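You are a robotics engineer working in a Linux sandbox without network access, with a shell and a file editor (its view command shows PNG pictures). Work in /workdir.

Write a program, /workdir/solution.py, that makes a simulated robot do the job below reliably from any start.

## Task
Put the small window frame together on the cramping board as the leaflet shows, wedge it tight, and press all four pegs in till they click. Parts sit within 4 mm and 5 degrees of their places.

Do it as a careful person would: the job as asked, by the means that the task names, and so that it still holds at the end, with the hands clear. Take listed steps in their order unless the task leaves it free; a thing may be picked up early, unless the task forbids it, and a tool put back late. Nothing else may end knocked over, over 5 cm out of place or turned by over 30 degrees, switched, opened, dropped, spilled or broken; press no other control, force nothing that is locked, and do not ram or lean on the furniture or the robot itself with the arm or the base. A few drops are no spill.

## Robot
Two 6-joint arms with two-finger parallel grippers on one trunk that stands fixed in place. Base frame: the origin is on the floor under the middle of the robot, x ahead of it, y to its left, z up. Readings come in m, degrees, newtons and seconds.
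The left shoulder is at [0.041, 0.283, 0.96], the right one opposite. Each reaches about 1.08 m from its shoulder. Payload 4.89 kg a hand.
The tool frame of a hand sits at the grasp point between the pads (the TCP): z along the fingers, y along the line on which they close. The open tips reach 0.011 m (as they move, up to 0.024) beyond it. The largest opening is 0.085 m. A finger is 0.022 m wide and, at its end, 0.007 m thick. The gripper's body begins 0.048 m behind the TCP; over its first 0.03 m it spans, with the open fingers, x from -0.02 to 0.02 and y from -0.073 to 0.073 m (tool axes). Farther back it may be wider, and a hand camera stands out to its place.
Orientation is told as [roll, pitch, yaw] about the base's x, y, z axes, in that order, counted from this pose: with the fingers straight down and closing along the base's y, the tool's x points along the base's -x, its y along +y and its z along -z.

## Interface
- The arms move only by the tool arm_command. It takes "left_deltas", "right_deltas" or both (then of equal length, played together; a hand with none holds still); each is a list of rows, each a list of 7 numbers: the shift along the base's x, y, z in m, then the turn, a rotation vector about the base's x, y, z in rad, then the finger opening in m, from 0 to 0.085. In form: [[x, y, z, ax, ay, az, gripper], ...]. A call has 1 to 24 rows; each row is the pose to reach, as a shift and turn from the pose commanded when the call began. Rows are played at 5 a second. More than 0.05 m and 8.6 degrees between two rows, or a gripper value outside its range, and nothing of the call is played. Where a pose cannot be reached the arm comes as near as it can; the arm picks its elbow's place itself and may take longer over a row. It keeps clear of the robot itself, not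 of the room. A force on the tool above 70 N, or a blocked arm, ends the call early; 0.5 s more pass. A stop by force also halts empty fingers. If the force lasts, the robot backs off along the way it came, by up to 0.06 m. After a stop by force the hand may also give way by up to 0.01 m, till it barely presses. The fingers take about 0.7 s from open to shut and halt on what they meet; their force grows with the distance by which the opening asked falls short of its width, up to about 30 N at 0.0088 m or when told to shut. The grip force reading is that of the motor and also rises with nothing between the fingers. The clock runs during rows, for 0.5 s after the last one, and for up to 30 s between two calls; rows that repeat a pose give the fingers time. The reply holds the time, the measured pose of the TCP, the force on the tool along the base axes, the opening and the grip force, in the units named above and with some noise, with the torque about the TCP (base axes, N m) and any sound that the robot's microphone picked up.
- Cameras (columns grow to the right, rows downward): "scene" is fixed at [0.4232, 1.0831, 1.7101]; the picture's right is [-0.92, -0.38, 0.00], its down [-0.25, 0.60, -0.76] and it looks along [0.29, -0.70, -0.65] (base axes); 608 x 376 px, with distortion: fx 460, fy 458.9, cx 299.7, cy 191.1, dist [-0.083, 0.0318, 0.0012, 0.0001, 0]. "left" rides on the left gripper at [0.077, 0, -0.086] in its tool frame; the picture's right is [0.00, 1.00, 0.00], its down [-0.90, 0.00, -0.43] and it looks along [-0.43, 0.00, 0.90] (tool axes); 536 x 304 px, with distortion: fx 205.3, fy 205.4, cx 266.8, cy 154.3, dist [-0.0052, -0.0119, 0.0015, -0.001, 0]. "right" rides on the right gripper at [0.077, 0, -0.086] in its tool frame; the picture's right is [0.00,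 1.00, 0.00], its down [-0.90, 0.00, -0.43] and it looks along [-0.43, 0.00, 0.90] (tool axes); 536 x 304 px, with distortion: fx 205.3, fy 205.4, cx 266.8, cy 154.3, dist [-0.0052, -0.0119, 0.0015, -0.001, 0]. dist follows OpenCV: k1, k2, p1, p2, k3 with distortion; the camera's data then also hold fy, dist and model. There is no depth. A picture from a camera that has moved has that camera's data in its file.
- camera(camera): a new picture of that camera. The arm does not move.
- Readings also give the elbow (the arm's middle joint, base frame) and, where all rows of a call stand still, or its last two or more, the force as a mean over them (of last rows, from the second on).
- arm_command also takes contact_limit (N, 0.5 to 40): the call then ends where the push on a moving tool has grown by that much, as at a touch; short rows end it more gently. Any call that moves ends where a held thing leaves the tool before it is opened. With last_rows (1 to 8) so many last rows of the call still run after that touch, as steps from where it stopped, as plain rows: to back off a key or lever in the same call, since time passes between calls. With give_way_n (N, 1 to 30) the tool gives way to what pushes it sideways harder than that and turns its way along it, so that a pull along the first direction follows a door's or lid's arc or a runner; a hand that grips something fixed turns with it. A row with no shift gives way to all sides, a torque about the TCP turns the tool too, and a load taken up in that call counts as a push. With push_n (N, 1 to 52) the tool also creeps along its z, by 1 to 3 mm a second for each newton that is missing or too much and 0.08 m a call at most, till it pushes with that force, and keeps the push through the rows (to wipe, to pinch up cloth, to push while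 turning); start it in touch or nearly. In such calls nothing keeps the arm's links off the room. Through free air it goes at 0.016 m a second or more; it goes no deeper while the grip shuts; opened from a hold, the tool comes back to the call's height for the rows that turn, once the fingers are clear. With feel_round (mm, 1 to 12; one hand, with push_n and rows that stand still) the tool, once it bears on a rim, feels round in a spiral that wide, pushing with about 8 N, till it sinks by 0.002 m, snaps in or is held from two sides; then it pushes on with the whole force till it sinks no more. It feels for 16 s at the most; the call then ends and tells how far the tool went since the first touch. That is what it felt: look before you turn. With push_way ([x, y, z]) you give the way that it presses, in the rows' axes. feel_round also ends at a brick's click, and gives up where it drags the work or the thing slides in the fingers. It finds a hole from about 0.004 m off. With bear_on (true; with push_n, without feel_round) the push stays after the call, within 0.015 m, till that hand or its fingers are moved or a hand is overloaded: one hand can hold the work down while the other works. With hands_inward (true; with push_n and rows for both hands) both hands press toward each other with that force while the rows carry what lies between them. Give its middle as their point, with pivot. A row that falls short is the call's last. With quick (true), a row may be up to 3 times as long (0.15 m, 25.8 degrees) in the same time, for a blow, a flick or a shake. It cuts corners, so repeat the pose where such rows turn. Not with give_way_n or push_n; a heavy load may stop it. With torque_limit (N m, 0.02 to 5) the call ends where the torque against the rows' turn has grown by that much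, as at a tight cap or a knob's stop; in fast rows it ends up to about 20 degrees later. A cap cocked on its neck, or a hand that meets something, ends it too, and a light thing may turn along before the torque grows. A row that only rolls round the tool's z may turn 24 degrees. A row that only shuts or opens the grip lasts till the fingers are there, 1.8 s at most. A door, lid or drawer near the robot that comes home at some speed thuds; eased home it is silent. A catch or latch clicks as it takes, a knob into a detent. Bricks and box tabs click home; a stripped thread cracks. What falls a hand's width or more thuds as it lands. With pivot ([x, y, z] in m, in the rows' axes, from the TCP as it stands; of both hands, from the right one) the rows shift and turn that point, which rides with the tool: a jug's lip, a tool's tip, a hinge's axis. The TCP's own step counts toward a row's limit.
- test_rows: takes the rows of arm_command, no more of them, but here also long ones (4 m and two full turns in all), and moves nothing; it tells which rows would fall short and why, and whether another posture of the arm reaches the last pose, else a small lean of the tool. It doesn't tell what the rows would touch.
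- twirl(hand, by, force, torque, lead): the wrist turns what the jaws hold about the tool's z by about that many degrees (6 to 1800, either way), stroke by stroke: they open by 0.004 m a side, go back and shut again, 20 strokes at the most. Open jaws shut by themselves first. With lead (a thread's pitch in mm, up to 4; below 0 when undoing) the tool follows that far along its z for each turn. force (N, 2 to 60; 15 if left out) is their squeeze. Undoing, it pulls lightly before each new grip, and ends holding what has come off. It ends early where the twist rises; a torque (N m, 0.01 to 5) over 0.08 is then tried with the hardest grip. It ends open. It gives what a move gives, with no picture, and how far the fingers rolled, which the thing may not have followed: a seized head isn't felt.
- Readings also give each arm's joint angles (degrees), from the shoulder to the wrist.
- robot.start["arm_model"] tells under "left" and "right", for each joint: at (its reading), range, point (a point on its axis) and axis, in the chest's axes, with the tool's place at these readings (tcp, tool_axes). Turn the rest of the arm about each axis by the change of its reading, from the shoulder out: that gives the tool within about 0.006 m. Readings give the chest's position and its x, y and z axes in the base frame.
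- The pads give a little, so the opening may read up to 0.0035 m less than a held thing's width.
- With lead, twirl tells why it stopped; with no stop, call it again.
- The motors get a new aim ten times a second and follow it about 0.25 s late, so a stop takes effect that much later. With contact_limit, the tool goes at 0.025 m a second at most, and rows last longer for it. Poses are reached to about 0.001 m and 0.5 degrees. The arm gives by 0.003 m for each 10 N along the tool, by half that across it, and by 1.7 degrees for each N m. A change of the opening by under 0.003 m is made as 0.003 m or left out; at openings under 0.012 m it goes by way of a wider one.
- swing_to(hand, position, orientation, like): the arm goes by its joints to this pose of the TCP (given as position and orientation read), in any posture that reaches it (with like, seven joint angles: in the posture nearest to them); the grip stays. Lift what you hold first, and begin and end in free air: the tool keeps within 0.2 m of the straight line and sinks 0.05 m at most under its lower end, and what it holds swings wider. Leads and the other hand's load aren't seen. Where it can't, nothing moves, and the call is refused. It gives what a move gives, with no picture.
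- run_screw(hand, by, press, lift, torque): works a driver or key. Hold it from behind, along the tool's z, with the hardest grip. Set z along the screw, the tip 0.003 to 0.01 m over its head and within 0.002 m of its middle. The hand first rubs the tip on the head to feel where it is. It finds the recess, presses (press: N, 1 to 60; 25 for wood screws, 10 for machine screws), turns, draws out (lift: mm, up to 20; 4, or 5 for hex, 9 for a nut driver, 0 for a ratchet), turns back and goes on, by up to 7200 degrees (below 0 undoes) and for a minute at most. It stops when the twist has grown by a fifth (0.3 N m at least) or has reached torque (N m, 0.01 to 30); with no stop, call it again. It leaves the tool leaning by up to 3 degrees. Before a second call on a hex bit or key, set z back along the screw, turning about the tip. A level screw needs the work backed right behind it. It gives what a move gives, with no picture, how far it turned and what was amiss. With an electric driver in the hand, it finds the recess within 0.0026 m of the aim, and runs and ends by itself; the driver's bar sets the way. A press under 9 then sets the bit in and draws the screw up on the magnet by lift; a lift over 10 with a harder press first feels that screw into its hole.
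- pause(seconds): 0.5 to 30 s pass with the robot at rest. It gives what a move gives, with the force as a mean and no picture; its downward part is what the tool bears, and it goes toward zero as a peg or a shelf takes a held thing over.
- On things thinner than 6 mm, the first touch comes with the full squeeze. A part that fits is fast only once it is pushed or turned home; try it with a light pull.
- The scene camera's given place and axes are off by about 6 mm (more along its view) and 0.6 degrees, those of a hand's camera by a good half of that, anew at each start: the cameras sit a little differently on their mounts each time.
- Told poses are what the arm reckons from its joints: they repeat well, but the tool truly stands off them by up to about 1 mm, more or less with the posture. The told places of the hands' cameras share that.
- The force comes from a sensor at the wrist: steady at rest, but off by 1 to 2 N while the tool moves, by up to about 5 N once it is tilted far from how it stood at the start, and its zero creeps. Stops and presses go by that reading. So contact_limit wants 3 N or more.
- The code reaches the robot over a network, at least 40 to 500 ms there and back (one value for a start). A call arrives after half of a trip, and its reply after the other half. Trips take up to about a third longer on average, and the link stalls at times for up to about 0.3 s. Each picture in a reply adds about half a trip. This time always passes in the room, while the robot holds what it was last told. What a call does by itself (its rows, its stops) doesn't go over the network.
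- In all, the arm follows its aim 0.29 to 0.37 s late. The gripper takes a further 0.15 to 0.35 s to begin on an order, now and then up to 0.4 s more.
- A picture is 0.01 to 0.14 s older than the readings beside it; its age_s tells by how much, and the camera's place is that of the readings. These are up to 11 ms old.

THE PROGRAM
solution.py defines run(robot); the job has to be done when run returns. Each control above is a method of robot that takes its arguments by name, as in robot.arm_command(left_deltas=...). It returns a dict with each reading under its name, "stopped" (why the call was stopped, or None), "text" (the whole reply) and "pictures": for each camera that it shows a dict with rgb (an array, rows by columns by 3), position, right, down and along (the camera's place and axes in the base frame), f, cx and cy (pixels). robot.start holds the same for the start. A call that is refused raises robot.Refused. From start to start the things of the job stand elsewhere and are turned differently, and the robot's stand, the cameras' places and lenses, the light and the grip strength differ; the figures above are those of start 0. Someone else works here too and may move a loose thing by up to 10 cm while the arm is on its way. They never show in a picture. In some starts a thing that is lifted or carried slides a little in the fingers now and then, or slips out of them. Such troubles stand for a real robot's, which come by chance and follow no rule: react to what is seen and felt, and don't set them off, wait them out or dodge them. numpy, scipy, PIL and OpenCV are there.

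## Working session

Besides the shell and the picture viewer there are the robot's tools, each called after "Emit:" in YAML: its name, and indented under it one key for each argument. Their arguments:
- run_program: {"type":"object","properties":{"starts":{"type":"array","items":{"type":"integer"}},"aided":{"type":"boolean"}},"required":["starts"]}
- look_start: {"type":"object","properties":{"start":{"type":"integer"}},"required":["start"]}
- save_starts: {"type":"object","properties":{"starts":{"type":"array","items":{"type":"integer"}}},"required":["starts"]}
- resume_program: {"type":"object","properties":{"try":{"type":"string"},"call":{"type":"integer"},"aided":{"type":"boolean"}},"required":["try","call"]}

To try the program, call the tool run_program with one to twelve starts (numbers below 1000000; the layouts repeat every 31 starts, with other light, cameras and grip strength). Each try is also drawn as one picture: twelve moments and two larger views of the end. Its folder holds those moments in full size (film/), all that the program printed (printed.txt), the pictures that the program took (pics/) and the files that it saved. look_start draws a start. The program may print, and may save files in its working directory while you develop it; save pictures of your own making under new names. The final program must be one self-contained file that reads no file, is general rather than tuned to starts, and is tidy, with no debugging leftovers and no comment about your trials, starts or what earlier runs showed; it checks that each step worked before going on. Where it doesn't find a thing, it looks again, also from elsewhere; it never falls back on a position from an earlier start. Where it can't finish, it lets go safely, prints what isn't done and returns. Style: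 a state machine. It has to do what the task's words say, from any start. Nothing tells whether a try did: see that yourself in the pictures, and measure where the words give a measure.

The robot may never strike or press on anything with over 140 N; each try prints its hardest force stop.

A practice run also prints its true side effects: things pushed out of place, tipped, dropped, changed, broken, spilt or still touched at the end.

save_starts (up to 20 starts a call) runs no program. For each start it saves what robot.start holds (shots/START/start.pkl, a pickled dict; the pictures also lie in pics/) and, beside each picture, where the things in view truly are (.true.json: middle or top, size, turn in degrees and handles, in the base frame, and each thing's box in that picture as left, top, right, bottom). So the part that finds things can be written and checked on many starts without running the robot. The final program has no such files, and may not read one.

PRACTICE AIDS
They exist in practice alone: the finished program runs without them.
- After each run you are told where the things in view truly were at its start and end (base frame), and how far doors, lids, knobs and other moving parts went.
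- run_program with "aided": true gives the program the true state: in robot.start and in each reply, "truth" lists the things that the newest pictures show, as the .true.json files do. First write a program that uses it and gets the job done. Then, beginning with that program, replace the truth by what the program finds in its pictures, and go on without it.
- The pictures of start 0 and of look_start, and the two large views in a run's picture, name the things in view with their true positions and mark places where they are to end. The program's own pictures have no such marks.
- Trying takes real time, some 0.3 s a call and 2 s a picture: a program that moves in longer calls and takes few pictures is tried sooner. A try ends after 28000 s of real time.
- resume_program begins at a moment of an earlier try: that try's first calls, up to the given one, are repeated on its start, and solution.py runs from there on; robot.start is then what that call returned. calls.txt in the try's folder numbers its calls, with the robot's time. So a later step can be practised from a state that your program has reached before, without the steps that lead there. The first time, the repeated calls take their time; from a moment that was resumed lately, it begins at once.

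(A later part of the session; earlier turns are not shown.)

```bash
cd /workdir && cat src/10_geometry.py src/20_shapes.py src/30_hand.py
```

```text
"""Builds the small window frame on the cramping board, wedges it and presses its pegs home.

The hand cameras are calibrated on the board, the parts are found by fitting their edges, and
every grip, push and route is checked against a box model of the arms and the bench. Lengths
are in metres, angles in degrees. A tool pose is (x, y, z, yaw, tilt, roll).
"""
import itertools

import cv2
import numpy as np
from numpy.linalg import inv, norm
from scipy import ndimage
from scipy.optimize import linprog
from scipy.spatial.transform import Rotation

BENCH_Z = 0.740
BOARD_Z = 0.762
UP = np.array([0.0, 0.0, 1.0])
CUBE = np.array(list(itertools.product((-1.0, 1.0), repeat=3)))
FINGERS_DOWN = np.diag([-1.0, 1.0, -1.0])


class Trouble(Exception):
    """A step went wrong in a way that a fresh look and another try may put right."""


# ---------------------------------------------------------------- geometry

def frame(x=0.0, y=0.0, z=0.0, yaw=0.0, pitch=0.0, roll=0.0):
    result = np.eye(4)
    result[:3, :3] = Rotation.from_euler("xyz", [roll, pitch, yaw], degrees=True).as_matrix()
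    result[:3, 3] = x, y, z
    return result


def nudge(change):
    """The frame for a small shift and a rotation vector in degrees."""
    result = np.eye(4)
    result[:3, :3] = cv2.Rodrigues(np.radians(change[3:]))[0]
    result[:3, 3] = change[:3]
    return result


def carry(transform, points):
    return np.asarray(points) @ transform[:3, :3].T + transform[:3, 3]


def unit(vectors):
    return vectors / np.maximum(norm(vectors, axis=-1, keepdims=True), 1e-9)


def wrap(angle):
    return (angle + 180.0) % 360.0 - 180.0


def heading(vector):
    return np.degrees(np.arctan2(vector[..., 1], vector[..., 0]))


def ramp(value, low, high):
    return np.clip((value - low) / (high - low), 0.0, 1.0)


def combinations(*choices):
    """One column for each list of choices, running through all their combinations."""
    return [grid.ravel() for grid in np.meshgrid(*choices, indexing="ij")]


def tool_frames(poses):
    poses = np.asarray(poses, float)
    flat = poses.reshape(-1, 6)
    frames = np.tile(np.eye(4), (len(flat), 1, 1))
    if len(flat):
        turns = Rotation.from_euler("ZXY", flat[:, [3, 5, 4]] * [1, 1, -1], degrees=True)
        frames[:, :3, :3] = turns.as_matrix() @ FINGERS_DOWN
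        frames[:, :3, 3] = flat[:, :3]
    return frames.reshape(poses.shape[:-1] + (4, 4))


def tool_poses(frames):
    """Yaw and roll are those of the closing line, and tilt leans the fingers about that line."""
    closing = frames[..., :3, 1]
    yaw = wrap(heading(closing) - 90.0)
    roll = np.degrees(np.arcsin(np.clip(closing[..., 2], -1.0, 1.0)))
    tilt = np.degrees(np.arctan2(-frames[..., 2, 0], -frames[..., 2, 2]))
    return np.concatenate([frames[..., :3, 3], np.stack([yaw, tilt, roll], -1)], -1)


def shifted(pose, shift):
    return np.asarray(pose) + np.r_[shift, 0.0, 0.0, 0.0]


def box(x0, x1, y0, y1, z0, z1):
    """A box, as the map that stretches the cube from -1 to 1 over it."""
    result = np.diag([abs(x1 - x0) / 2, abs(y1 - y0) / 2, abs(z1 - z0) / 2, 1.0])
    result[:3, 3] = (x0 + x1) / 2, (y0 + y1) / 2, (z0 + z1) / 2
    return result


def beams(starts, ends, side, radius):
    """Square boxes round the lines from starts to ends."""
    half = (ends - starts) / 2
    boxes = np.tile(np.eye(4), (len(starts), 1, 1))
    boxes[:, :3] = np.stack([half, side * radius, np.cross(unit(half), side) * radius, starts + half], -1)
    return boxes


def clearance(boxes, obstacles, enough=0.03):
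    """The least gap between each row of boxes and the obstacles, by separating axes."""
    least = np.full(boxes.shape[:-2], enough)
    spans, middles = boxes[..., :3, :3], boxes[..., :3, 3]
    for obstacle in obstacles:
        half = norm(obstacle[:3, :3], axis=0)
        axes = (obstacle[:3, :3] / half).T
        offset = middles - obstacle[:3, 3]
        gap = (abs(offset @ axes.T) - half - abs(axes @ spans).sum(-1)).max(-1)
        near = gap < least
        if near.any():
            own = unit(spans[near].transpose(0, 2, 1))
            tests = np.concatenate([own, unit(np.cross(own[:, :, None], axes).reshape(-1, 9, 3))], 1)
            apart = (abs(tests @ offset[near][:, :, None])[..., 0] - abs(tests @ spans[near]).sum(-1)
                     - abs(tests @ obstacle[:3, :3]).sum(-1))
            least[near] = np.minimum(least[near], np.maximum(gap[near], apart.max(-1)))
    return least.min(-1)


# ---------------------------------------------------------------- shapes

def oblong(x0, x1, y0, y1):
    return [(x0, y0), (x1, y0), (x1, y1), (x0, y1)]


def circle(x, y, radius, sides=16):
    turn = np.linspace(0.0, 2 * np.pi, sides, endpoint=False)
    return np.c_[x + radius * np.cos(turn), y + radius * np.sin(turn)]


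def level(outline, z):
    return np.c_[outline, np.full(len(outline), z)]


def prism(outline, z0, z1):
    return level(outline, z0), level(outline, z1)


def turned(x0, radius0, x1, radius1):
    """A cylinder or a blunt cone along x."""
    return tuple(np.roll(level(circle(0.0, 0.0, radius, 24), x), 1, axis=1)
                 for x, radius in ((x0, radius0), (x1, radius1)))


class Shape:
    """Convex solids, each spanned between two outlines, and the rims of holes in their faces."""

    def __init__(self, name, solids, rims=(), spacing=0.004, boxes=None):
        self.name = name
        self.corners = [np.vstack(solid) for solid in solids]
        self.size = np.ptp(np.vstack(self.corners), axis=0)
        self.boxes = np.array(boxes or [box(*np.c_[c.min(0), c.max(0)].ravel()) for c in self.corners])
        self.planes = []
        edges, skin = [], []
        for low, high in solids:
            middle = (low.mean(0) + high.mean(0)) / 2
            sides = unit(np.cross(np.roll(low, -1, 0) - low, high - low))
            sides *= np.sign(((low - middle) * sides).sum(1))[:, None]
            top = unit(high.mean(0) - middle)
            normals, anchors = np.vstack([sides, top, -top]), np.vstack([low, high[0], low[0]])
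            self.planes.append(np.c_[normals, -(normals * anchors).sum(1)])
            edges += [(low[i], high[i], sides[i - 1], sides[i], 1 if len(low) > 8 else 0) for i in range(len(low))]
            for ring, normal in ((low, -top), (high, top)):
                is_seam = sum(np.array_equal(ring, other) for solid in solids for other in solid) > 1
                edges += [(ring[i - 1], ring[i], sides[i - 1], normal, 0) for i in range(len(ring)) if not is_seam]
            skin += [middle + 0.6 * (share * low + (1 - share) * high - middle) for share in (0.0, 0.5, 1.0)]
        for rim, normal in rims:
            edges += [(rim[i - 1], rim[i], normal, normal, 2) for i in range(len(rim))]
        samples = []
        for start, end, one, other, style in edges:
            count = max(1, round(norm(end - start) / spacing))
            samples += [np.r_[start + (end - start) * (i + 0.5) / count, unit(end - start), one, other, style]
                        for i in range(count)]
        self.points, self.tangents, self.one, self.other, style = np.split(np.array(samples), [3, 6, 9, 12], 1)
        self.is_smooth, self.is_rim = style[:, 0] == 1, style[:, 0] == 2
        self.is_crosswise = self.is_rim | (abs(self.tangents[:, 0]) < 0.9)
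        self.inside, self.core = np.vstack(skin), np.vstack(skin[:3])

    def edges_seen_from(self, eye):
        sight = unit(eye - self.points)
        one, other = (sight * self.one).sum(1), (sight * self.other).sum(1)
        facing = np.where(self.is_smooth, one * other < 0, np.maximum(one, other) > 0.25 * self.is_rim)
        return np.flatnonzero(facing & (abs((sight * self.tangents).sum(1)) < 0.95))


def holes(places, radius, z):
    return [(level(circle(x, y, radius), z), UP) for x, y in places]


def mortise(x):
    return level(oblong(x - 0.0155, x + 0.0155, -0.0055, 0.0055), 0.02)[:, [0, 2, 1]], np.array([0.0, 1.0, 0.0])


def tenon(way):
    outline = [(0.055, -0.015), (0.079, -0.015), (0.085, -0.012), (0.085, 0.012), (0.079, 0.015), (0.055, 0.015)]
    return prism(np.array(outline) * way, -0.005, 0.005)


DOG_HOLES = [(-0.0975, 0.085), (-0.0975, -0.085)]
STILE_HOLES = [(0.095, 0.005), (-0.095, 0.005)]
BLOCK_HOLES = [(x, -0.024) for x in (-0.066, -0.022, 0.022, 0.066)]

BOARD = Shape("board",
              [prism(oblong(-0.15, 0.15, -0.18, 0.18), BENCH_Z - BOARD_Z, 0.0),
               prism(oblong(0.125, 0.15, -0.18, 0.18), 0.0, 0.022), prism(oblong(0.07, 0.125, 0.15, 0.18), 0.0, 0.022)],
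              holes(DOG_HOLES, 0.008, 0.0) + holes(itertools.product((-0.135, 0.03), (-0.165, 0.165)), 0.004, 0.0),
              spacing=0.01)
LEAFLET = Shape("leaflet", [prism(oblong(0.0, 0.305, -0.21, 0.21), -0.002, 0.0)], spacing=0.01)
BLOCK = Shape("peg block", [prism(oblong(-0.09, 0.09, -0.0475, 0.0475), -0.012, 0.012)],
              holes([(-0.04, 0.024), (0.04, 0.024)], 0.008, 0.012))
STILE = Shape("stile", [prism(oblong(-0.15, 0.15, -0.02, 0.02), -0.015, 0.015)],
              holes(STILE_HOLES, 0.005, 0.015) + [mortise(-0.095), mortise(0.095)], spacing=0.006)
RAIL = Shape("rail", [prism(oblong(-0.055, 0.055, -0.022, 0.022), -0.015, 0.015), tenon(1), tenon(-1)],
             holes([(-0.07, 0.0), (0.07, 0.0)], 0.0053, 0.005))
WEDGE = Shape("wedge", [prism([(-0.05, -0.006), (0.05, -0.014), (0.05, 0.014), (-0.05, 0.006)], -0.012, 0.012)],
              spacing=0.003,
              boxes=[frame(y=0.01 * way, yaw=4.57 * way) @ box(-0.05, 0.05, 0.0, -0.012 * way, -0.012, 0.012)
                     for way in (1, -1)])
DOG = Shape("dog", [turned(-0.01, 0.012, 0.03, 0.012), turned(-0.027, 0.0077, -0.01, 0.0077),
                    turned(-0.03, 0.0055, -0.027, 0.0077)], spacing=0.0025,
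            boxes=[frame(roll=spin) @ box(-0.01, 0.03, -0.012, 0.012, -0.005, 0.005) for spin in (0, 45, 90, 135)]
            + [box(-0.03, -0.01, -0.0077, 0.0077, -0.0077, 0.0077)])
PEG = Shape("peg", [turned(-0.017, 0.005, 0.025, 0.005), turned(-0.025, 0.003, -0.017, 0.005)], spacing=0.002)
DOWEL = Shape("dowel", [turned(-0.025, 0.0045, 0.025, 0.0045)], spacing=0.001)
ROUND, LONG = (DOG, PEG), (STILE, RAIL, WEDGE, BLOCK)


class Thing:
    """A shape at the pose where it was last seen."""

    def __init__(self, shape, pose):
        self.shape, self.pose = shape, pose
        self.is_fast = False

    @property
    def middle(self):
        return self.pose[:3, 3]

    @property
    def axis(self):
        return self.pose[:3, 0]

    @property
    def upright(self):
        return abs(self.axis[2]) > 0.8

    @property
    def on_side(self):
        return self.shape not in ROUND and abs(self.pose[2, 1]) > 0.7

    @property
    def boxes(self):
        return self.pose @ self.shape.boxes

    @property
    def corners(self):
        return carry(self.pose, np.vstack(self.shape.corners))

    def hides(self, points, eye):
        """Which of the points lie behind or in this thing, as seen from the eye."""
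        back = inv(self.pose)
        points, eye = carry(back, points), carry(back, eye)
        hidden = np.zeros(len(points), bool)
        for planes in self.shape.planes:
            here = points @ planes[:, :3].T + planes[:, 3] + 0.0006
            there = planes[:, :3] @ eye + planes[:, 3] + 0.0006
            share = here / np.where(abs(here - there) < 1e-9, 1e-9, here - there)
            enters = np.where(here > 0, np.where(there < 0, share, 2.0), 0.0).max(1)
            leaves = np.where((here <= 0) & (there > 0), share, 1.0).min(1)
            hidden |= enters < leaves
        return hidden


# ---------------------------------------------------------------- the robot's shape

OPEN = 0.085
PAD = 0.011                                     # half the width of a finger
LENS = np.array([0.077, 0.0, -0.086])           # the camera, in the tool frame
UPPER_ARM, FOREARM, INBOARD, WRIST_LINK, WRIST_TO_TCP = 0.425, 0.392, 0.134, 0.1, 0.242


def tip_reach(opening):
    """How far the fingertips stand beyond the TCP."""
    return np.sqrt(0.0575 ** 2 - (opening / 2 - 0.0055) ** 2) - 0.033


def gripper_boxes(opening):
    """The tips and the fingers first, then the knuckles, the linkage, the body and the camera."""
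    tip, inner = tip_reach(opening), opening / 2
    pieces = [(PAD, inner + 0.0065, tip - 0.007, tip), (PAD, inner + 0.0125, tip - 0.042, tip - 0.007),
              (0.015, min(inner + 0.04, 0.075), -0.05, tip - 0.04)]
    return np.array([box(-half, half, way * inner, way * outer, z0, z1)
                     for half, outer, z0, z1 in pieces for way in (1, -1)]
                    + [box(-0.022, 0.022, -0.075, 0.075, -0.1, -0.046), box(-0.062, 0.045, -0.045, 0.045, -0.16, -0.08),
                       box(0.04, 0.106, -0.025, 0.025, -0.125, -0.074)])


class Posture:
    """The elbow-up posture of one arm for each of many tool frames."""

    def __init__(self, side, frames):
        self.side, self.frames = side, frames
        self.shoulder = np.array([0.06, 0.42 * side, 0.96])
        self.axis = frames[:, :3, 2]
        self.wrist = frames[:, :3, 3] - WRIST_TO_TCP * self.axis
        out = self.wrist - self.shoulder
        swing = np.arctan2(out[:, 1], out[:, 0]) + side * np.arcsin(INBOARD / np.maximum(norm(out[:, :2], axis=1), 0.2))
        self.ahead = np.c_[np.cos(swing), np.sin(swing), np.zeros(len(swing))]
        self.across = np.cross(UP, self.ahead)
        self.link = unit(np.cross(self.axis, self.across))
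        out = out - WRIST_LINK * self.link
        self.run, self.rise = (out * self.ahead).sum(1), out[:, 2]
        self.stretch = np.hypot(self.run, self.rise)
        self.twist = np.degrees(np.arccos(np.clip(-(frames[:, :3, 0] * self.link).sum(1), -1.0, 1.0)))
        self.in_reach = (self.stretch < 0.811) & (self.stretch > 0.25) & (self.twist < 168.0)

    def boxes(self):
        """The forearm and the three wrist housings, with a margin."""
        stretch = np.minimum(self.stretch, UPPER_ARM + FOREARM)
        lift = np.arctan2(self.rise, self.run) + np.arccos(
            np.clip((UPPER_ARM ** 2 + stretch ** 2 - FOREARM ** 2) / (2 * UPPER_ARM * stretch), -1.0, 1.0))
        elbow = self.shoulder + UPPER_ARM * (np.cos(lift)[:, None] * self.ahead + np.sin(lift)[:, None] * UP)
        inner = self.wrist - WRIST_LINK * self.link
        outward = self.side * self.across
        outer = inner + INBOARD * outward
        return np.stack([beams(elbow, outer, self.across, 0.05),
                         beams(inner, outer + 0.06 * outward, self.link, 0.055),
                         beams(inner - 0.065 * self.link, self.wrist, self.across, 0.055),
                         beams(self.wrist - 0.07 * self.axis, self.wrist + 0.1 * self.axis, self.link, 0.055)], 1)
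```

```bash
cd /workdir && cat src/40_vision.py
```

```text
# ---------------------------------------------------------------- vision

CELL = 0.002                                    # the size of a cell in the maps of the bench

# How freely a fit may shift and turn a thing.
AT_REST = np.array([0.01, 0.01, 1e-6, 1e-4, 1e-4, 10.0])
ROUGHLY_AT_REST = np.array([0.01, 0.01, 0.003, 0.5, 0.5, 10.0])
LOOSE = np.array([0.01, 0.01, 0.01, 15.0, 15.0, 15.0])
PROPPED = np.array([0.01, 0.01, 0.005, 5.0, 5.0, 10.0])
IN_A_HOLE = np.array([0.0005, 0.0005, 1e-6, 1e-4, 1e-4, 1e-4])
IN_THE_JAWS = np.array([0.002, 0.002, 1e-6, 1e-4, 1e-4, 1.0])
FIXED = np.array([0.001, 0.001, 1e-6, 1e-4, 1e-4, 0.15])
IN_HAND = np.array([0.0002, 0.0002, 0.003, 0.3, 3.0, 1.0])


def lattice(x0, x1, y0, y1, z):
    """The points of a map, with x running along its rows and y down its columns."""
    x, y = np.meshgrid(np.arange(x0, x1, CELL), np.arange(y0, y1, CELL))
    return np.stack([x, y, np.full(x.shape, z)], -1)


def hull(pixels):
    """The convex outline of the pixels, in eighths of a pixel."""
    return cv2.convexHull(np.round(np.clip(pixels, -2000, 2000) * 8).astype(np.int32))


def paint(image, pixels, value, grow=0):
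    cv2.fillConvexPoly(image, hull(pixels), value, shift=3)
    cv2.polylines(image, [hull(pixels)], True, value, 2 * grow + 1, shift=3)


def sample(image, pixels):
    pixels = pixels.astype(np.float32)
    return cv2.remap(image, pixels[..., 0], pixels[..., 1], cv2.INTER_LINEAR)


def camera_frame(picture):
    result = frame(*picture["position"])
    result[:3, :3] = Rotation.from_matrix(np.array([picture["right"], picture["down"], picture["along"]]).T).as_matrix()
    return result


class View:
    """A picture from a hand's camera, placed by that hand's present calibration."""

    def __init__(self, hand, picture, tool, opening):
        self.hand, self.picture, self.tool, self.opening = hand, picture, tool, opening
        self.told = camera_frame(picture)
        red, green, blue = cv2.split(cv2.GaussianBlur(np.asarray(picture["rgb"], np.float32), (0, 0), 0.6) + 6.0)
        self.tone = cv2.merge([(red + green + blue) / 3, 2.0 * (red - green), green - blue])
        self.colour = cv2.GaussianBlur(np.log(cv2.merge([red / green, green, green / blue])), (0, 0), 0.7)
        slope = norm(np.dstack([cv2.Sobel(self.tone, cv2.CV_32F, *way) / 8 for way in ((1, 0), (0, 1))]), axis=2)
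        slope /= cv2.blur(self.tone[..., 0], (7, 7)) + 25.0
        self.grain = cv2.medianBlur(np.uint8(np.minimum(1500 * slope, 255)), 41) / np.float32(1500)
        self.settle()

    def settle(self):
        """Takes over the hand's calibration and blanks out the hand's own fingers."""
        self.camera = self.told @ self.hand.mount
        self.eye = self.camera[:3, 3]
        self.free = np.zeros(self.tone.shape[:2], np.uint8)
        self.free[3:-3, 3:-3] = 1
        for piece in self.tool @ gripper_boxes(self.opening)[:7]:
            paint(self.free, self.project(carry(piece, CUBE)), 0, 2 if self.hand.calibrated else 10)

    def project(self, points, camera=None):
        camera = self.camera if camera is None else camera
        local = (points - camera[:3, 3]) @ camera[:3, :3]
        depth = np.maximum(local[..., 2], 1e-3)
        x, y = local[..., 0] / depth, local[..., 1] / depth
        k1, k2, p1, p2, k3 = self.picture.get("dist", [0.0] * 5)
        r2 = np.minimum(x * x + y * y, 3.0)
        scale = 1 + r2 * (k1 + r2 * (k2 + r2 * k3)) + 2 * np.clip(p1 * y + p2 * x, -0.02, 0.02)
        return np.stack([self.picture["f"] * (x * scale + p2 * r2) + self.picture["cx"],
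                         self.picture.get("fy", self.picture["f"]) * (y * scale + p1 * r2) + self.picture["cy"]], -1)

    def steepness(self, thing):
        """The sine of the angle at which the camera looks down on the thing."""
        return unit(self.eye - thing.middle)[2]

    def can_place(self, thing):
        """Whether the thing is near, and not seen at so flat an angle that its place would be vague."""
        return norm(thing.corners - self.eye, axis=1).min() < 0.33 and (thing.upright or self.steepness(thing) > 0.42)

    def shows(self, points, things):
        """Which points are in the picture and hidden neither by the fingers nor by the things."""
        shown = sample(self.free, self.project(points)[None])[0] > 0 if len(points) else np.zeros(0, bool)
        for thing in things:
            if shown.any():
                shown[shown] = ~thing.hides(points[shown], self.eye)
        return shown

    def colour_of(self, points, things=()):
        """The median redness, log brightness and yellowness at the points, or None if none shows."""
        shown = self.shows(points, things)
        return np.median(sample(self.colour, self.project(points[shown])[None])[0], 0) if shown.any() else None

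    def peg_wood(self, points, things):
        """How much the picture has a peg's colour at each point, and whether it could show a new peg there."""
        red, _, yellow = cv2.split(cv2.GaussianBlur(self.colour, (0, 0), 0.8) - self.hand.grey)
        wood = ramp(yellow, 0.12, 0.22) * ramp(yellow - red, -0.01, 0.05) * ramp(red, 0.02, 0.08)
        free, pixels = self.free.copy(), self.project(points)
        for thing in things:
            if thing.shape in (PEG, WEDGE, LEAFLET):
                paint(free, self.project(thing.corners), 0, 2)
        return np.array([sample(wood * free, pixels), sample(free, pixels)])

    def level_map(self, points, things):
        """Maps the new edges, as doubled angles, the redness and a one, each weighted by how well the cell is seen."""
        pixels, height = self.project(points), points[0, 0, 2]
        tone = sample(self.tone, pixels)
        across, down = (cv2.Sobel(tone, cv2.CV_32F, *way) / (8 * tone[..., :1] + 200.0) for way in ((1, 0), (0, 1)))
        doubled = np.dstack([(across ** 2 - down ** 2).sum(-1), 2 * (across * down).sum(-1)])
        slope = np.sqrt(norm(doubled, axis=-1))
        strength = ramp(slope, 0.008, 0.04) * slope / (cv2.dilate(slope, np.ones((3, 3))) + 1e-6)
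        free = self.free.copy()
        for corners in (carry(thing.pose, corners) for thing in things for corners in thing.shape.corners):
            cv2.polylines(free, [hull(self.project(corners))], True, 0, 3, shift=3)
            if corners[:, 2].max() > height:
                paint(free, self.project(np.maximum(corners, [-9.0, -9.0, height])), 0)
        redness = sample(self.colour, pixels)[..., 0] - self.hand.grey[0]
        weight = sample(free, pixels) / norm(points - self.eye, axis=-1) ** 3
        return np.dstack([unit(doubled) * strength[..., None], redness, np.ones_like(redness)]) * weight[..., None]

    def visible_edges(self, thing, others):
        index = thing.shape.edges_seen_from(carry(inv(thing.pose), self.eye))
        return index[self.shows(carry(thing.pose, thing.shape.points[index]), [thing, *others])]

    def match(self, thing, index, reach):
        """Seeks the picture's edge across each sampled edge: its normal, place, miss and clarity.

        A lying dog is as grey as the bench, so its edges need not stand out from the grain.
        """
        points = carry(thing.pose, thing.shape.points[index])
        pixels = self.project(points)
        along = unit(self.project(points + 0.001 * thing.shape.tangents[index] @ thing.pose[:3, :3].T) - pixels)
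        normals = along[:, ::-1] * [1, -1]
        steps = np.arange(-2 * reach - 1.5, 2 * reach + 1.6, 0.5)
        line = pixels[:, None] + normals[:, None] * steps[:, None]
        left, middle, right = (sample(self.tone, line + aside * along[:, None]) for aside in (-1.0, 0.0, 1.0))
        profile = (left + middle + right) / 3
        light = profile[..., 0].mean(1, keepdims=True) + 25.0
        slope = norm(profile[:, 2:] - profile[:, :-2], axis=2) / light
        aslant = norm(left - right, axis=2)[:, 2:-2] / (2 * light)
        before, here, after = slope[:, :-2], slope[:, 1:-1], slope[:, 2:]
        peaks = (here >= before) & (here > after) & (sample(self.free, line[:, 2:-2]) > 0)
        misses = steps[2:-2] + 0.25 * (before - after) / np.minimum(before + after - 2 * here, -1e-6)
        grain = sample(self.grain, pixels[:, None]) + 0.002
        clarity = peaks * ramp(here, 0.01, 0.03)
        if thing.shape is not DOG or thing.upright:
            clarity = np.minimum(clarity, ramp(here / grain, 1.2, 2.4)) * ramp(aslant / (here + 1e-6), 0.9, 0.45)
        merit = (clarity + 0.1) * peaks * np.minimum(here, 0.12) * np.exp(-0.5 * (misses / reach) ** 2)
        best = np.arange(len(index)), merit.argmax(1)
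        miss = np.where(peaks[best], misses[best], 0.0)
        return normals, (normals * pixels).sum(1) + miss, miss, clarity[best]


def solve(misses, weights, spread, change, slack):
    """Robust least squares for the change that cancels the misses, with a prior of that spread."""
    for _ in range(3):
        now = misses(change)
        slopes = np.stack([(misses(change + step) - now) / 0.01 for step in np.diag(spread) * 0.01], 1)
        trust = weights / (1 + (now / slack) ** 2) / 0.7 ** 2
        curvature = slopes.T @ (slopes * trust[:, None]) + np.eye(len(spread))
        change = change - spread * np.linalg.solve(curvature, slopes.T @ (trust * now) + change / spread)
    return change


def fit(thing, views, others, spread=AT_REST, axes=None, reaches=(4.0, 2.5, 1.5, 1.0)):
    """Moves the thing till its edges lie on those in the views; spread is its freedom along the axes."""
    start = thing.pose
    axes = frame(*thing.middle) if axes is None else axes
    rest, change = inv(axes) @ start, np.zeros(6)
    seen = [(view, view.visible_edges(thing, others)) for view in views]
    seen = [(view, index) for view, index in seen if len(index) >= 6]
    for reach in reaches if seen else ():
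        found = [(view, thing.shape.points[index], *view.match(thing, index, reach)) for view, index in seen]

        def misses(trial):
            pose = axes @ nudge(trial) @ rest
            return np.concatenate([(view.project(carry(pose, points)) * normals).sum(1) - places
                                   for view, points, normals, places, _, _ in found])

        change = solve(misses, np.concatenate([each[-1] for each in found]), spread, change, 0.6 * reach)
        thing.pose = axes @ nudge(change) @ rest


def support(thing, views, others):
    """The share of the thing's visible edges that the views bear out, and how much of it they show.

    The sides of a long thing still match when it has slid along, so its ends and holes have to match
    as well. The dull steel of a dog never stands out all round, so less is asked of it.
    """
    shape, hits, edges, shown = thing.shape, [np.zeros(0)], [np.zeros(0, int)], 0.0
    for view in views:
        index = view.visible_edges(thing, others)
        if len(index) >= 6:
            _, _, miss, clarity = view.match(thing, index, 1.0)
            hits.append(clarity * ramp(abs(miss), 1.8, 1.0))
            edges.append(index)
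            shown = max(shown, len(index) / len(shape.edges_seen_from(carry(inv(thing.pose), view.eye))))
    hits, edges = np.concatenate(hits), np.concatenate(edges)
    weights, crosswise = 1.0 + shape.is_rim[edges], shape.is_crosswise[edges]
    share = (hits @ weights) / max(weights.sum(), 1.0)
    if shape in LONG and crosswise.sum() >= 8:
        share = min(share, hits[crosswise].mean() + 0.17)
    if shape is DOG:
        share = share / 0.8 if thing.upright else (share - 0.2) / 0.7
    return share, shown


def taper(peg, views, others):
    """By how much the views show the peg to be thinner at its tip than at its head."""
    dowel, sums = Thing(DOWEL, peg.pose), np.zeros((2, 2))
    for view in views:
        index = view.visible_edges(dowel, others)
        index = index[DOWEL.is_smooth[index] & (abs(abs(DOWEL.points[index, 0]) - 0.0215) < 0.002)]
        if len(index):
            normals, places, _, clarity = view.match(dowel, index, 1.5)
            middles = carry(peg.pose, DOWEL.points[index] * [1, 0, 0])
            pixel_size = norm(view.eye - middles, axis=1) / view.picture["f"]
            radii = abs(places - (normals * view.project(middles)).sum(1)) * pixel_size
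            at_head = (DOWEL.points[index, 0] > 0).astype(int)
            np.add.at(sums, at_head, np.c_[2 * radii * clarity, clarity])
    return np.diff(sums[:, 0] / sums[:, 1])[0] if sums[:, 1].min() > 2.0 else 0.0


def hole_marks(view, board):
    """Seeks the dark middles of the dog holes: their points, and their normals, places and weights in the picture."""
    marks = []
    for point in level(DOG_HOLES, 0.0):
        pixels = view.project(carry(board.pose, point + lattice(-0.024, 0.024, -0.024, 0.024, 0.0)))
        light, free = cv2.GaussianBlur(sample(view.colour, pixels)[..., 1], (0, 0), 2.0), sample(view.free, pixels)
        darkest = np.unravel_index(np.where(free, light, np.inf).argmin(), light.shape)
        is_clear = np.median(light) - light[darkest] > 0.4 and free.mean() > 0.7
        marks += [(point, axis, pixels[darkest] @ axis, float(is_clear)) for axis in np.eye(2)]
    return [np.array(column) for column in zip(*marks)]


def edge_marks(view, board, reach):
    """Seeks the board's edges: its points, and their normals, places and weights in the picture."""
    index = view.visible_edges(board, [])
    normals, places, _, clarity = view.match(board, index, reach)
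    return BOARD.points[index], normals, places, clarity * (1 + 2 * BOARD.is_rim[index])


def calibrate(hand, views, board):
    """Finds how the camera sits on its mount, together with the place of the board; tells how well the views agree."""
    spread = np.array([0.0025, 0.0025, 0.005, 0.4, 0.4, 0.4, 0.01, 0.01, 1.0])
    start, change = board.pose, np.zeros(9)
    for reach in (12.0, 6.0, 3.0, 2.0, 1.5, 1.0, 1.0):
        found = [(view, *(hole_marks(view, board) if reach > 5.0 else edge_marks(view, board, reach)))
                 for view in views]

        def misses(trial):
            mount, pose = nudge(trial[:6]), start @ frame(trial[6], trial[7], yaw=trial[8])
            return np.concatenate([(view.project(carry(pose, points), view.told @ mount) * normals).sum(1) - places
                                   for view, points, normals, places, _ in found])

        change = solve(misses, np.concatenate([each[-1] for each in found]), spread, change, 0.4 * reach)
        hand.mount, board.pose = nudge(change[:6]), start @ frame(change[6], change[7], yaw=change[8])
        hand.calibrated = reach <= 2.0
        for view in views:
            view.settle()
    top = carry(board.pose, level(np.transpose(combinations(*[np.linspace(-0.1, 0.1, 12)] * 2)), 0.0))
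    hand.grey = np.median([colour for colour in (view.colour_of(top) for view in views) if colour is not None], 0)
    return support(board, views, [])[0]
```

```bash
cd /workdir && cat src/50_scene.py
```

```text
# ---------------------------------------------------------------- what lies on the bench

STANDING = frame(pitch=-90.0)
ON_BUTT = frame(pitch=90.0)
LEANING = frame(z=0.005, pitch=-59.6)

# How each shape can rest on a flat top, and the steps in which its turn is sought.
RESTS = {
    STILE: [(frame(z=0.015), np.arange(0, 180, 3))],
    RAIL: [(frame(z=0.015), np.arange(0, 180, 5))],
    BLOCK: [(frame(z=0.012), np.arange(0, 180, 5))],
    WEDGE: [(frame(z=0.012), np.arange(0, 360, 8))],
    DOG: [(frame(z=0.03) @ STANDING, [0]), (frame(z=0.012), np.arange(0, 360, 12))],
}
# How a part that has fallen may lie besides: on its side.
ON_SIDE = {STILE: [(frame(z=0.02, roll=roll), np.arange(0, 180, 3)) for roll in (90.0, -90.0)],
           RAIL: [(frame(z=0.022, roll=90.0), np.arange(0, 180, 5))],
           WEDGE: [(frame(z=0.01, pitch=-4.57, roll=90.0), np.arange(0, 360, 8))]}
# The range of each shape's redness, counted from that of the grey board.
REDNESS = {STILE: (0.04, 0.7), RAIL: (0.04, 0.7), BLOCK: (-0.07, 0.13),
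           WEDGE: (-0.12, 0.25), DOG: (-0.06, 0.1), PEG: (0.0, 0.4)}
# The holes in which a thing may stand: its shape, what they are in, their places, and the height of its middle.
SOCKETS = [(PEG, BLOCK, BLOCK_HOLES, 0.021), (PEG, STILE, STILE_HOLES, 0.015), (DOG, BOARD, DOG_HOLES, 0.01)]
# The poses of a rail in the mortises of a stile.
JOINTS = [frame(x, 0.075, yaw=yaw) for x, _ in STILE_HOLES for yaw in (90.0, -90.0)]
CONTENTS = {STILE: 2, RAIL: 2, BLOCK: 1, PEG: 4, WEDGE: 2, DOG: 2}

# The heights at which things come to lie: on the bench, on the board and on the frame.
LEVELS = (BENCH_Z, BOARD_Z, BOARD_Z + 0.029)
# In the board's frame: the part of the bench that is in reach, the bench top, the post and the work further left.
REACH = np.array([[-0.2, -0.56], [0.48, 0.76]])
BENCH = box(-0.194, 0.49, -0.538, 1.3, -0.2, BENCH_Z - BOARD_Z)
POST = np.array([box(-0.348, -0.317, -0.8, -0.572, -0.5, 0.25), box(-0.328, -0.2, -0.8, -0.626, -0.5, 1.2)])
OTHER_WORK = np.array([box(-0.105, -0.025, 0.67, 0.75, -0.03, 0.15), box(-0.02, 0.5, 0.74, 1.3, -0.03, 0.25)])


def redness_range(thing):
    """The top of a standing dog mirrors the light, and may look bluer than its side."""
    return (-0.17, 0.13) if thing.shape is DOG and thing.upright else REDNESS[thing.shape]


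def outline_from_above(shape, rest):
    """The edge samples that the resting shape shows from straight above, and their directions."""
    index = shape.edges_seen_from(carry(inv(rest), 5 * UP))
    points = carry(rest, shape.points[index])
    shown = ~Thing(shape, rest).hides(points, 5 * UP) & (points[:, 2] > 0.8 * rest[2, 3])
    _, spaced = np.unique(np.round(points[shown, :2] / 0.004), axis=0, return_index=True)
    return points[shown][spaced], shape.tangents[index[shown][spaced]] @ rest[:3, :3].T


def edge_filters(outline, tangents, yaw):
    """The pair of filters that matches the turned outline to a map of doubled angles."""
    half = int(norm(outline[:, :2], axis=1).max() / CELL) + 2
    columns, rows = np.round(carry(frame(yaw=yaw), outline)[:, :2] / CELL).astype(int).T + half
    doubled = 2 * np.radians(heading(tangents) + yaw + 90.0)
    filters = np.zeros((2, 2 * half + 1, 2 * half + 1), np.float32)
    np.add.at(filters, (slice(None), rows, columns), np.array([np.cos(doubled), np.sin(doubled)]) / len(outline))
    return filters


def board_in(view):
    """The board, found by its pair of dog holes, or None."""
    points = lattice(0.5, 1.1, -0.5, 0.6, BOARD_Z)
    pixels = view.project(points)
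    light = sample(view.colour, pixels)[..., 1]
    depth = cv2.morphologyEx(light, cv2.MORPH_BLACKHAT, np.ones((13, 13)))
    depth = cv2.GaussianBlur(np.minimum(depth, 1.0), (0, 0), 2.2) * sample(view.free, pixels)
    peaks = (depth > 0.3) & (depth == cv2.dilate(depth, np.ones((11, 11))))
    spots = points[peaks][np.argsort(-depth[peaks])[:25]]
    best, best_share = None, 0.75
    for left, right in itertools.permutations(spots, 2):
        yaw = wrap(heading(left - right) - 90.0)
        if abs(norm(left - right) - 2 * DOG_HOLES[0][1]) < 0.012 and abs(yaw) < 30.0:
            board = Thing(BOARD, frame(*(left + right) / 2, yaw) @ frame(-DOG_HOLES[0][0]))
            fit(board, [view], [], ROUGHLY_AT_REST, reaches=(2.5, 2.0, 1.5, 1.0))
            share, shown = support(board, [view], [])
            if share > best_share and shown > 0.4:
                best, best_share = Thing(BOARD, frame(*board.middle[:2], BOARD_Z, heading(board.pose[:3, 0]))), share
    return best


def leaflet_in(views, board):
    """The leaflet that leans behind the board, found by its white margin, or None."""
    rim = np.array([(0.0, y, 0.0) for y in np.linspace(-0.2, 0.2, 12)]
                   + [(x, y, 0.0) for x in np.linspace(0.01, 0.13, 6) for y in (-0.21, 0.21)])
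    inward = np.where(rim[:, :1] == 0.0, [0.007, 0.0, 0.0], rim * [0.0, -0.007 / 0.21, 0.0])
    feet = np.transpose(combinations(np.arange(0.16, 0.34, 0.007), np.arange(-0.24, 0.24, 0.01), [BENCH_Z - BOARD_Z]))
    tried = []
    for yaw in np.arange(-20.0, 21.0, 2.5):
        inner, outer = (carry(board.pose, feet[:, None] + carry(frame(yaw=yaw) @ LEANING, rim + way * inward))
                        for way in (1, -1))
        score = np.zeros(len(feet))
        for view in views:
            inside, outside = view.project(inner), view.project(outer)
            step = sample(view.colour, inside)[..., 1] - sample(view.colour, outside)[..., 1]
            score += (np.clip(step, -0.6, 0.6) * sample(view.free, inside) * sample(view.free, outside)).sum(1)
        tried.append((score.max(), Thing(LEAFLET, board.pose @ frame(*feet[score.argmax()], yaw) @ LEANING)))
    leaflet = max(tried, key=lambda each: each[0])[1]
    fit(leaflet, views, [board], ROUGHLY_AT_REST)
    share, _ = support(leaflet, views, [board])
    return leaflet if share > 0.6 else None


def overlap(thing, other):
    """Whether the thing's body, not counting a tenon or a spigot, lies partly in the other."""
    if clearance(thing.boxes, other.boxes) > 1e-6:
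        return False
    return other.hides(carry(thing.pose, thing.shape.core), thing.middle + 1e-6).mean() > 0.1


class Scene:
    """The board and the things round it, as far as they have been seen."""

    def __init__(self, board):
        self.board, self.surveyed = board, board.pose
        self.things, self.phantoms, self.lost = [], [], []
        self.last_loss = board.middle

    def all(self, shape):
        return [thing for thing in self.things if thing.shape is shape]

    def others(self, *these):
        return [thing for thing in [self.board, *self.things] if thing not in these]

    def missing(self):
        return [shape for shape, count in CONTENTS.items() if len(self.all(shape)) < count]

    def on_board(self, x=0.0, y=0.0, z=0.0, yaw=0.0):
        return self.board.pose @ frame(x, y, z, yaw)

    def is_over_the_bench(self, thing):
        return abs(carry(inv(self.board.pose @ BENCH), thing.middle)[:2]).max() < 0.99

    def is_in_the_way(self, thing):
        """Whether the thing lies on the board or on another part."""
        return not self.host(thing) and self.floor(carry(thing.pose, thing.shape.points), thing).max() > BENCH_Z

    def floor(self, points, *except_these):
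        """The height of the highest top under each point."""
        boxes = np.vstack([thing.boxes for thing in self.others(*except_these)])
        tops = boxes[:, 2, 3] + abs(boxes[:, 2, :3]).sum(1)
        points = points[..., None, :]
        local = (inv(boxes[:, :3, :3])[..., :2] @ (points - boxes[:, :3, 3])[..., :2, None])[..., 0]
        return np.where((abs(local).max(-1) < 1.0) & (tops < points[..., 2]), tops, BENCH_Z).max(-1)

    def settle(self, thing):
        """Lets the thing down on to what lies under it; tells whether it then lies level."""
        sway = 0.0 if thing.upright else 0.3
        if thing.shape in ROUND and abs(thing.axis[2]) > 0.99:
            thing.pose = frame(*thing.middle, pitch=-90.0 * np.sign(thing.axis[2]))
        for _ in range(3):
            axes = frame(*thing.middle, heading(thing.axis))
            points = carry(inv(axes) @ thing.pose, thing.shape.points)
            points[:, :2] *= 1.0 - 0.006 / np.ptp(points[:, :2], axis=0)
            points[:, 1] *= thing.shape not in ROUND
            gaps = thing.middle[2] + points[:, 2] - self.floor(carry(axes, points * [1, 1, 0]) + 0.05 * UP, thing)
            levers = np.c_[-np.ones(len(points)), points[:, 0], -points[:, 1]]
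            bounds = [(None, None), (-sway, sway), (0.0, 0.0) if thing.shape in ROUND else (-sway, sway)]
            rise, pitch, roll = linprog([1.0, 0.0, 0.0], levers, gaps, bounds=bounds).x
            thing.pose = axes @ frame(z=rise, pitch=np.degrees(pitch), roll=np.degrees(roll)) @ inv(axes) @ thing.pose
            if abs(pitch) + abs(roll) < 0.002:
                break
        is_on_a_face = thing.shape in ROUND or abs(thing.pose[2, :3]).max() > 0.9999
        return thing.upright or abs(thing.axis[2]) < 0.01 and is_on_a_face

    def lay(self, thing, views):
        """Fits a loose thing to the views, level or propped up as the things under it allow."""
        others = self.others(thing)
        fit(thing, views, others, AT_REST if self.settle(thing) else PROPPED, reaches=(6.0, 4.0, 2.5))
        seen = thing.pose
        if self.settle(thing):
            fit(thing, views, others, AT_REST, reaches=(2.5, 1.5, 1.0))
        else:
            thing.pose = seen
            fit(thing, views, others, PROPPED)

    def post(self):
        return self.board.pose @ POST

    def obstacles(self, *except_these, post=True):
        return np.vstack([self.board.pose @ np.vstack([[BENCH], OTHER_WORK])] + [self.post()] * post
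                         + [thing.boxes for thing in self.others(*except_these)])

    def host(self, thing):
        """The thing in whose hole this one stands, if any."""
        if thing.upright:
            foot = thing.middle - 0.02 * thing.axis
            return next((other for other in self.others(thing) if other.hides(foot[None], foot + 1e-6)[0]), None)

    def move(self, thing, pose):
        for guest in [other for other in self.things if self.host(other) is thing]:
            guest.pose = pose @ inv(thing.pose) @ guest.pose
        thing.pose = pose

    def forget(self, thing):
        if not thing.is_fast:
            guests = [other for other in self.things if self.host(other) is thing]
            self.things = [other for other in self.things if other is not thing and other not in guests]
            self.lost += [*guests, thing]
            self.last_loss = thing.middle

    def doubt(self, thing):
        """Forgets a thing that may never have been there, so that it takes better views to find it there again."""
        self.forget(thing)
        self.phantoms.append(thing)

    def likeness(self, thing, views):
        """How well the views bear out a thing that is not yet known; at least two of them have to show it."""
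        others, (low, high) = self.others(), redness_range(thing)
        shares, shown = np.array([support(thing, [view], others) for view in views]).T
        colours = [(view.colour_of(carry(thing.pose, thing.shape.inside), others), view.hand.grey) for view in views]
        redness = [colour[0] - grey[0] for colour, grey in colours if colour is not None]
        is_off_colour = redness and not low < np.median(redness) < high
        is_vague = ((shares > 0.4) & (shown > 0.2)).sum() < 2 or shown.max() < 0.33
        if is_vague or is_off_colour or not self.is_over_the_bench(thing):
            return 0.0
        doubts = sum(norm(other.middle - thing.middle) < 0.015 for other in self.phantoms if other.shape is thing.shape)
        return np.average(shares, weights=shown) - 0.1 * doubts

    def align(self, view):
        """Shifts the scene by the little that this arm, in this posture, sees the board off its place."""
        seen = Thing(BOARD, self.surveyed)
        fit(seen, [view], self.things, FIXED, reaches=(2.0, 1.5, 1.0))
        shift = seen.pose @ inv(self.board.pose)
        for thing in self.others(view.hand.held):
            thing.pose = shift @ thing.pose

    def locate(self, thing, views, widely=False):
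        """The thing as the views show it, near where it was last seen."""
        others, spread, steps, trials = self.others(thing), AT_REST, [0.0], []
        if self.host(thing):
            spread = IN_A_HOLE + [0.0, 0.0, 0.003 * any(view.steepness(thing) < 0.92 for view in views), 0.0, 0.0, 0.0]
        elif widely and support(thing, views, others)[1] > 0.45:
            steps += [0.011, -0.011]
        for shift in itertools.product(steps, steps, [0.0]):
            trial = Thing(thing.shape, frame(*carry(frame(yaw=heading(thing.axis)), shift)) @ thing.pose)
            fit(trial, views, others, spread, reaches=(3.0, 2.0, 1.5, 1.0))
            doubt = any(shift) * (0.12 if thing.shape in ROUND else 0.04)
            trials.append((support(trial, views, others)[0] - doubt, trial))
        return max(trials, key=lambda each: each[0])[1]

    def refresh(self, view, *targets):
        """Measures the targets, follows what has moved and forgets what is gone; returns the things it saw."""
        if view.can_place(self.board):
            self.align(view)
        seen = []
        for thing in sorted(self.things, key=lambda each: each.shape in ROUND):
            if thing.shape is LEAFLET or thing not in self.others(view.hand.held) or not view.can_place(thing):
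                continue
            others, trial = self.others(thing), self.locate(thing, [view], thing in targets and not thing.is_fast)
            share, shown = support(trial, [view], others)
            thing.note = round(float(share), 2), round(shown, 2)
            if share > 0.55 and shown > 0.2:
                if thing in targets or not self.host(thing) and share > support(thing, [view], others)[0] + 0.1:
                    self.move(thing, trial.pose)
                seen.append(thing)
            elif share < 0.35 and shown > (0.33 if thing.upright else 0.5):
                self.forget(thing)
        return seen

    def recall(self, views):
        """Takes back the lost things that the views show to be about where they were."""
        for thing in reversed(self.lost):
            thing.pose = self.locate(thing, views, True).pose
            thing.note = round(self.likeness(thing, views), 2)
            if thing.shape in self.missing() and self.likeness(thing, views) > (0.55 if self.host(thing) else 0.8):
                self.things.append(thing)
        self.lost = []

    def complete(self, views, spot=None):
        """Seeks what is missing on the whole bench, or round the spot and on top of things too.

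        Returns those of its finds that lie loose.
        """
        loose, region, levels = [], REACH + self.board.middle[:2], LEVELS[:1]
        if spot is not None:
            region, levels = np.clip(spot[:2] + [[-0.22], [0.22]], *region), LEVELS
            views = [view for view in views if norm((view.eye - spot)[:2]) < 0.35]
        for shape in CONTENTS if len(views) > 1 else ():
            if shape in self.missing():
                self.admit([*self.standing(shape, views), *self.jointed(shape, views)])
            known = len(self.things)
            while shape in self.missing() and (shape is not PEG or spot is not None):
                found = self.stray_pegs(views, region) if shape is PEG else self.lying(shape, views, region, levels)
                if not self.admit(found):
                    break
            loose += [thing for thing in self.things[known:] if not self.host(thing)]
        return loose

    def admit(self, candidates):
        """Takes in the likeliest of the candidates, as far as they are missing; tells whether there was any."""
        known = len(self.things)
        for share, thing in sorted(candidates, key=lambda each: -each[0]):
            thing.note = round(float(share), 2)
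            rivals = self.all(thing.shape) if self.host(thing) else self.others()
            if share > 0.62 and thing.shape in self.missing() and not any(overlap(thing, other) for other in rivals):
                self.things.append(thing)
        return len(self.things) > known

    def standing(self, shape, views):
        """A thing of that shape in each hole that takes one, with its likeness."""
        for guest, host_shape, places, height in SOCKETS:
            for host, (x, y) in itertools.product(self.others(), places):
                if guest is shape and host.shape is host_shape:
                    thing = self.locate(Thing(shape, host.pose @ frame(x, y, height) @ STANDING), views)
                    yield self.likeness(thing, views), thing

    def jointed(self, shape, views):
        """A rail in each free mortise, or a stile on each free tenon, of what lies on the board, with its likeness."""
        for mate, joint in itertools.product(filter(self.is_in_the_way, self.things), JOINTS):
            if {shape, mate.shape} == {STILE, RAIL}:
                thing = Thing(shape, mate.pose @ (joint if shape is RAIL else inv(joint)))
                if not any(overlap(thing, other) for other in self.others()):
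                    thing = self.locate(thing, views, True)
                    yield self.likeness(thing, views), thing

    def stray_pegs(self, views, region):
        """Pegs at any slant, wherever several views agree on their yellow wood, with their likeness."""
        layers = np.array([lattice(*region.T.ravel(), z) for z in np.arange(BENCH_Z + 0.003, 0.835, 0.003)])
        wood, seen = np.stack([sum(view.peg_wood(layer, self.things) for view in views) for layer in layers], 1)
        weights = (wood / np.maximum(seen, 2.0)) ** 4
        lumps, count = ndimage.label(weights > 0.25)
        masses = ndimage.sum(weights, lumps, np.arange(count) + 1)
        for lump in np.argsort(-masses)[:6]:
            points, mass = layers[lumps == lump + 1], weights[lumps == lump + 1]
            if masses[lump] > 30.0:
                spread = np.cov(points.T, aweights=mass)
                for axis in np.linalg.eigh(spread)[1][:, -1], np.r_[np.linalg.eigh(spread[:2, :2])[1][:, -1], 0.0]:
                    pose = frame(*np.average(points, 0, mass), heading(axis), -np.degrees(np.arcsin(axis[2])))
                    yield from self.refits(Thing(PEG, pose), views)

    def refits(self, thing, views):
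        """The thing fitted to the views both as it would settle and as it may be caught up, with its likeness."""
        for turn, is_caught in itertools.product((0.0, 180.0) if thing.shape is PEG else (0.0,), (False, True)):
            trial = Thing(thing.shape, thing.pose @ frame(yaw=turn))
            if is_caught:
                fit(trial, views, self.others(), LOOSE, reaches=(6.0, 4.0, 2.5, 1.5, 1.0))
            else:
                self.lay(trial, views)
            share = self.likeness(trial, views) - 0.08 * is_caught
            if thing.shape is PEG:
                share += 0.14 * ramp(taper(trial, views, self.others()), -0.0015, 0.0015)
            yield share, trial

    def lying(self, shape, views, region, levels):
        """Things of that shape wherever the views hint at one, with their likeness."""
        rests = RESTS[shape] + ON_SIDE.get(shape, []) * (len(levels) > 1)
        for (rest, yaws), floor in itertools.product(rests, levels):
            for pose in itertools.islice(self.proposals(shape, views, rest, yaws, floor, region), 12):
                for turn in (0,) if shape is RAIL or len(yaws) == 1 else (0, 180):
                    thing = Thing(shape, frame(*pose[:3, 3], turn) @ frame(*-pose[:3, 3]) @ pose)
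                    self.lay(thing, views)
                    yield self.likeness(thing, views), thing

    def proposals(self, shape, views, rest, yaws, floor, region):
        """Free places at which the views show the shape's outline, the likeliest first."""
        outline, tangents = outline_from_above(shape, rest)
        points = lattice(*region.T.ravel(), floor + np.median(outline[:, 2]))
        fused = sum(view.level_map(points, self.others()) for view in views)
        fused = np.float32(fused[..., :3] / (1.0 + fused[..., 3:]))
        scores = np.array([sum(cv2.filter2D(fused[..., i], -1, kernel)
                               for i, kernel in enumerate(edge_filters(outline, tangents, yaw))) for yaw in yaws])
        redness = cv2.GaussianBlur(fused[..., 2], (0, 0), 1.0)
        least, _ = redness_range(Thing(shape, rest))
        best = scores.max(0) * ramp(redness, least - 0.08, least)
        peaks = np.argwhere((best > 0.1) & (best == cv2.dilate(best, np.ones((7, 7)))))
        for row, column in sorted(peaks, key=lambda cell: -best[tuple(cell)]):
            x, y, _ = points[row, column]
            pose = frame(x, y, floor, yaws[scores[:, row, column].argmax()]) @ rest
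            thing = Thing(shape, pose)
            self.settle(thing)
            if abs(thing.middle[2] - pose[2, 3]) < 0.017 and self.is_over_the_bench(thing):
                yield pose
```

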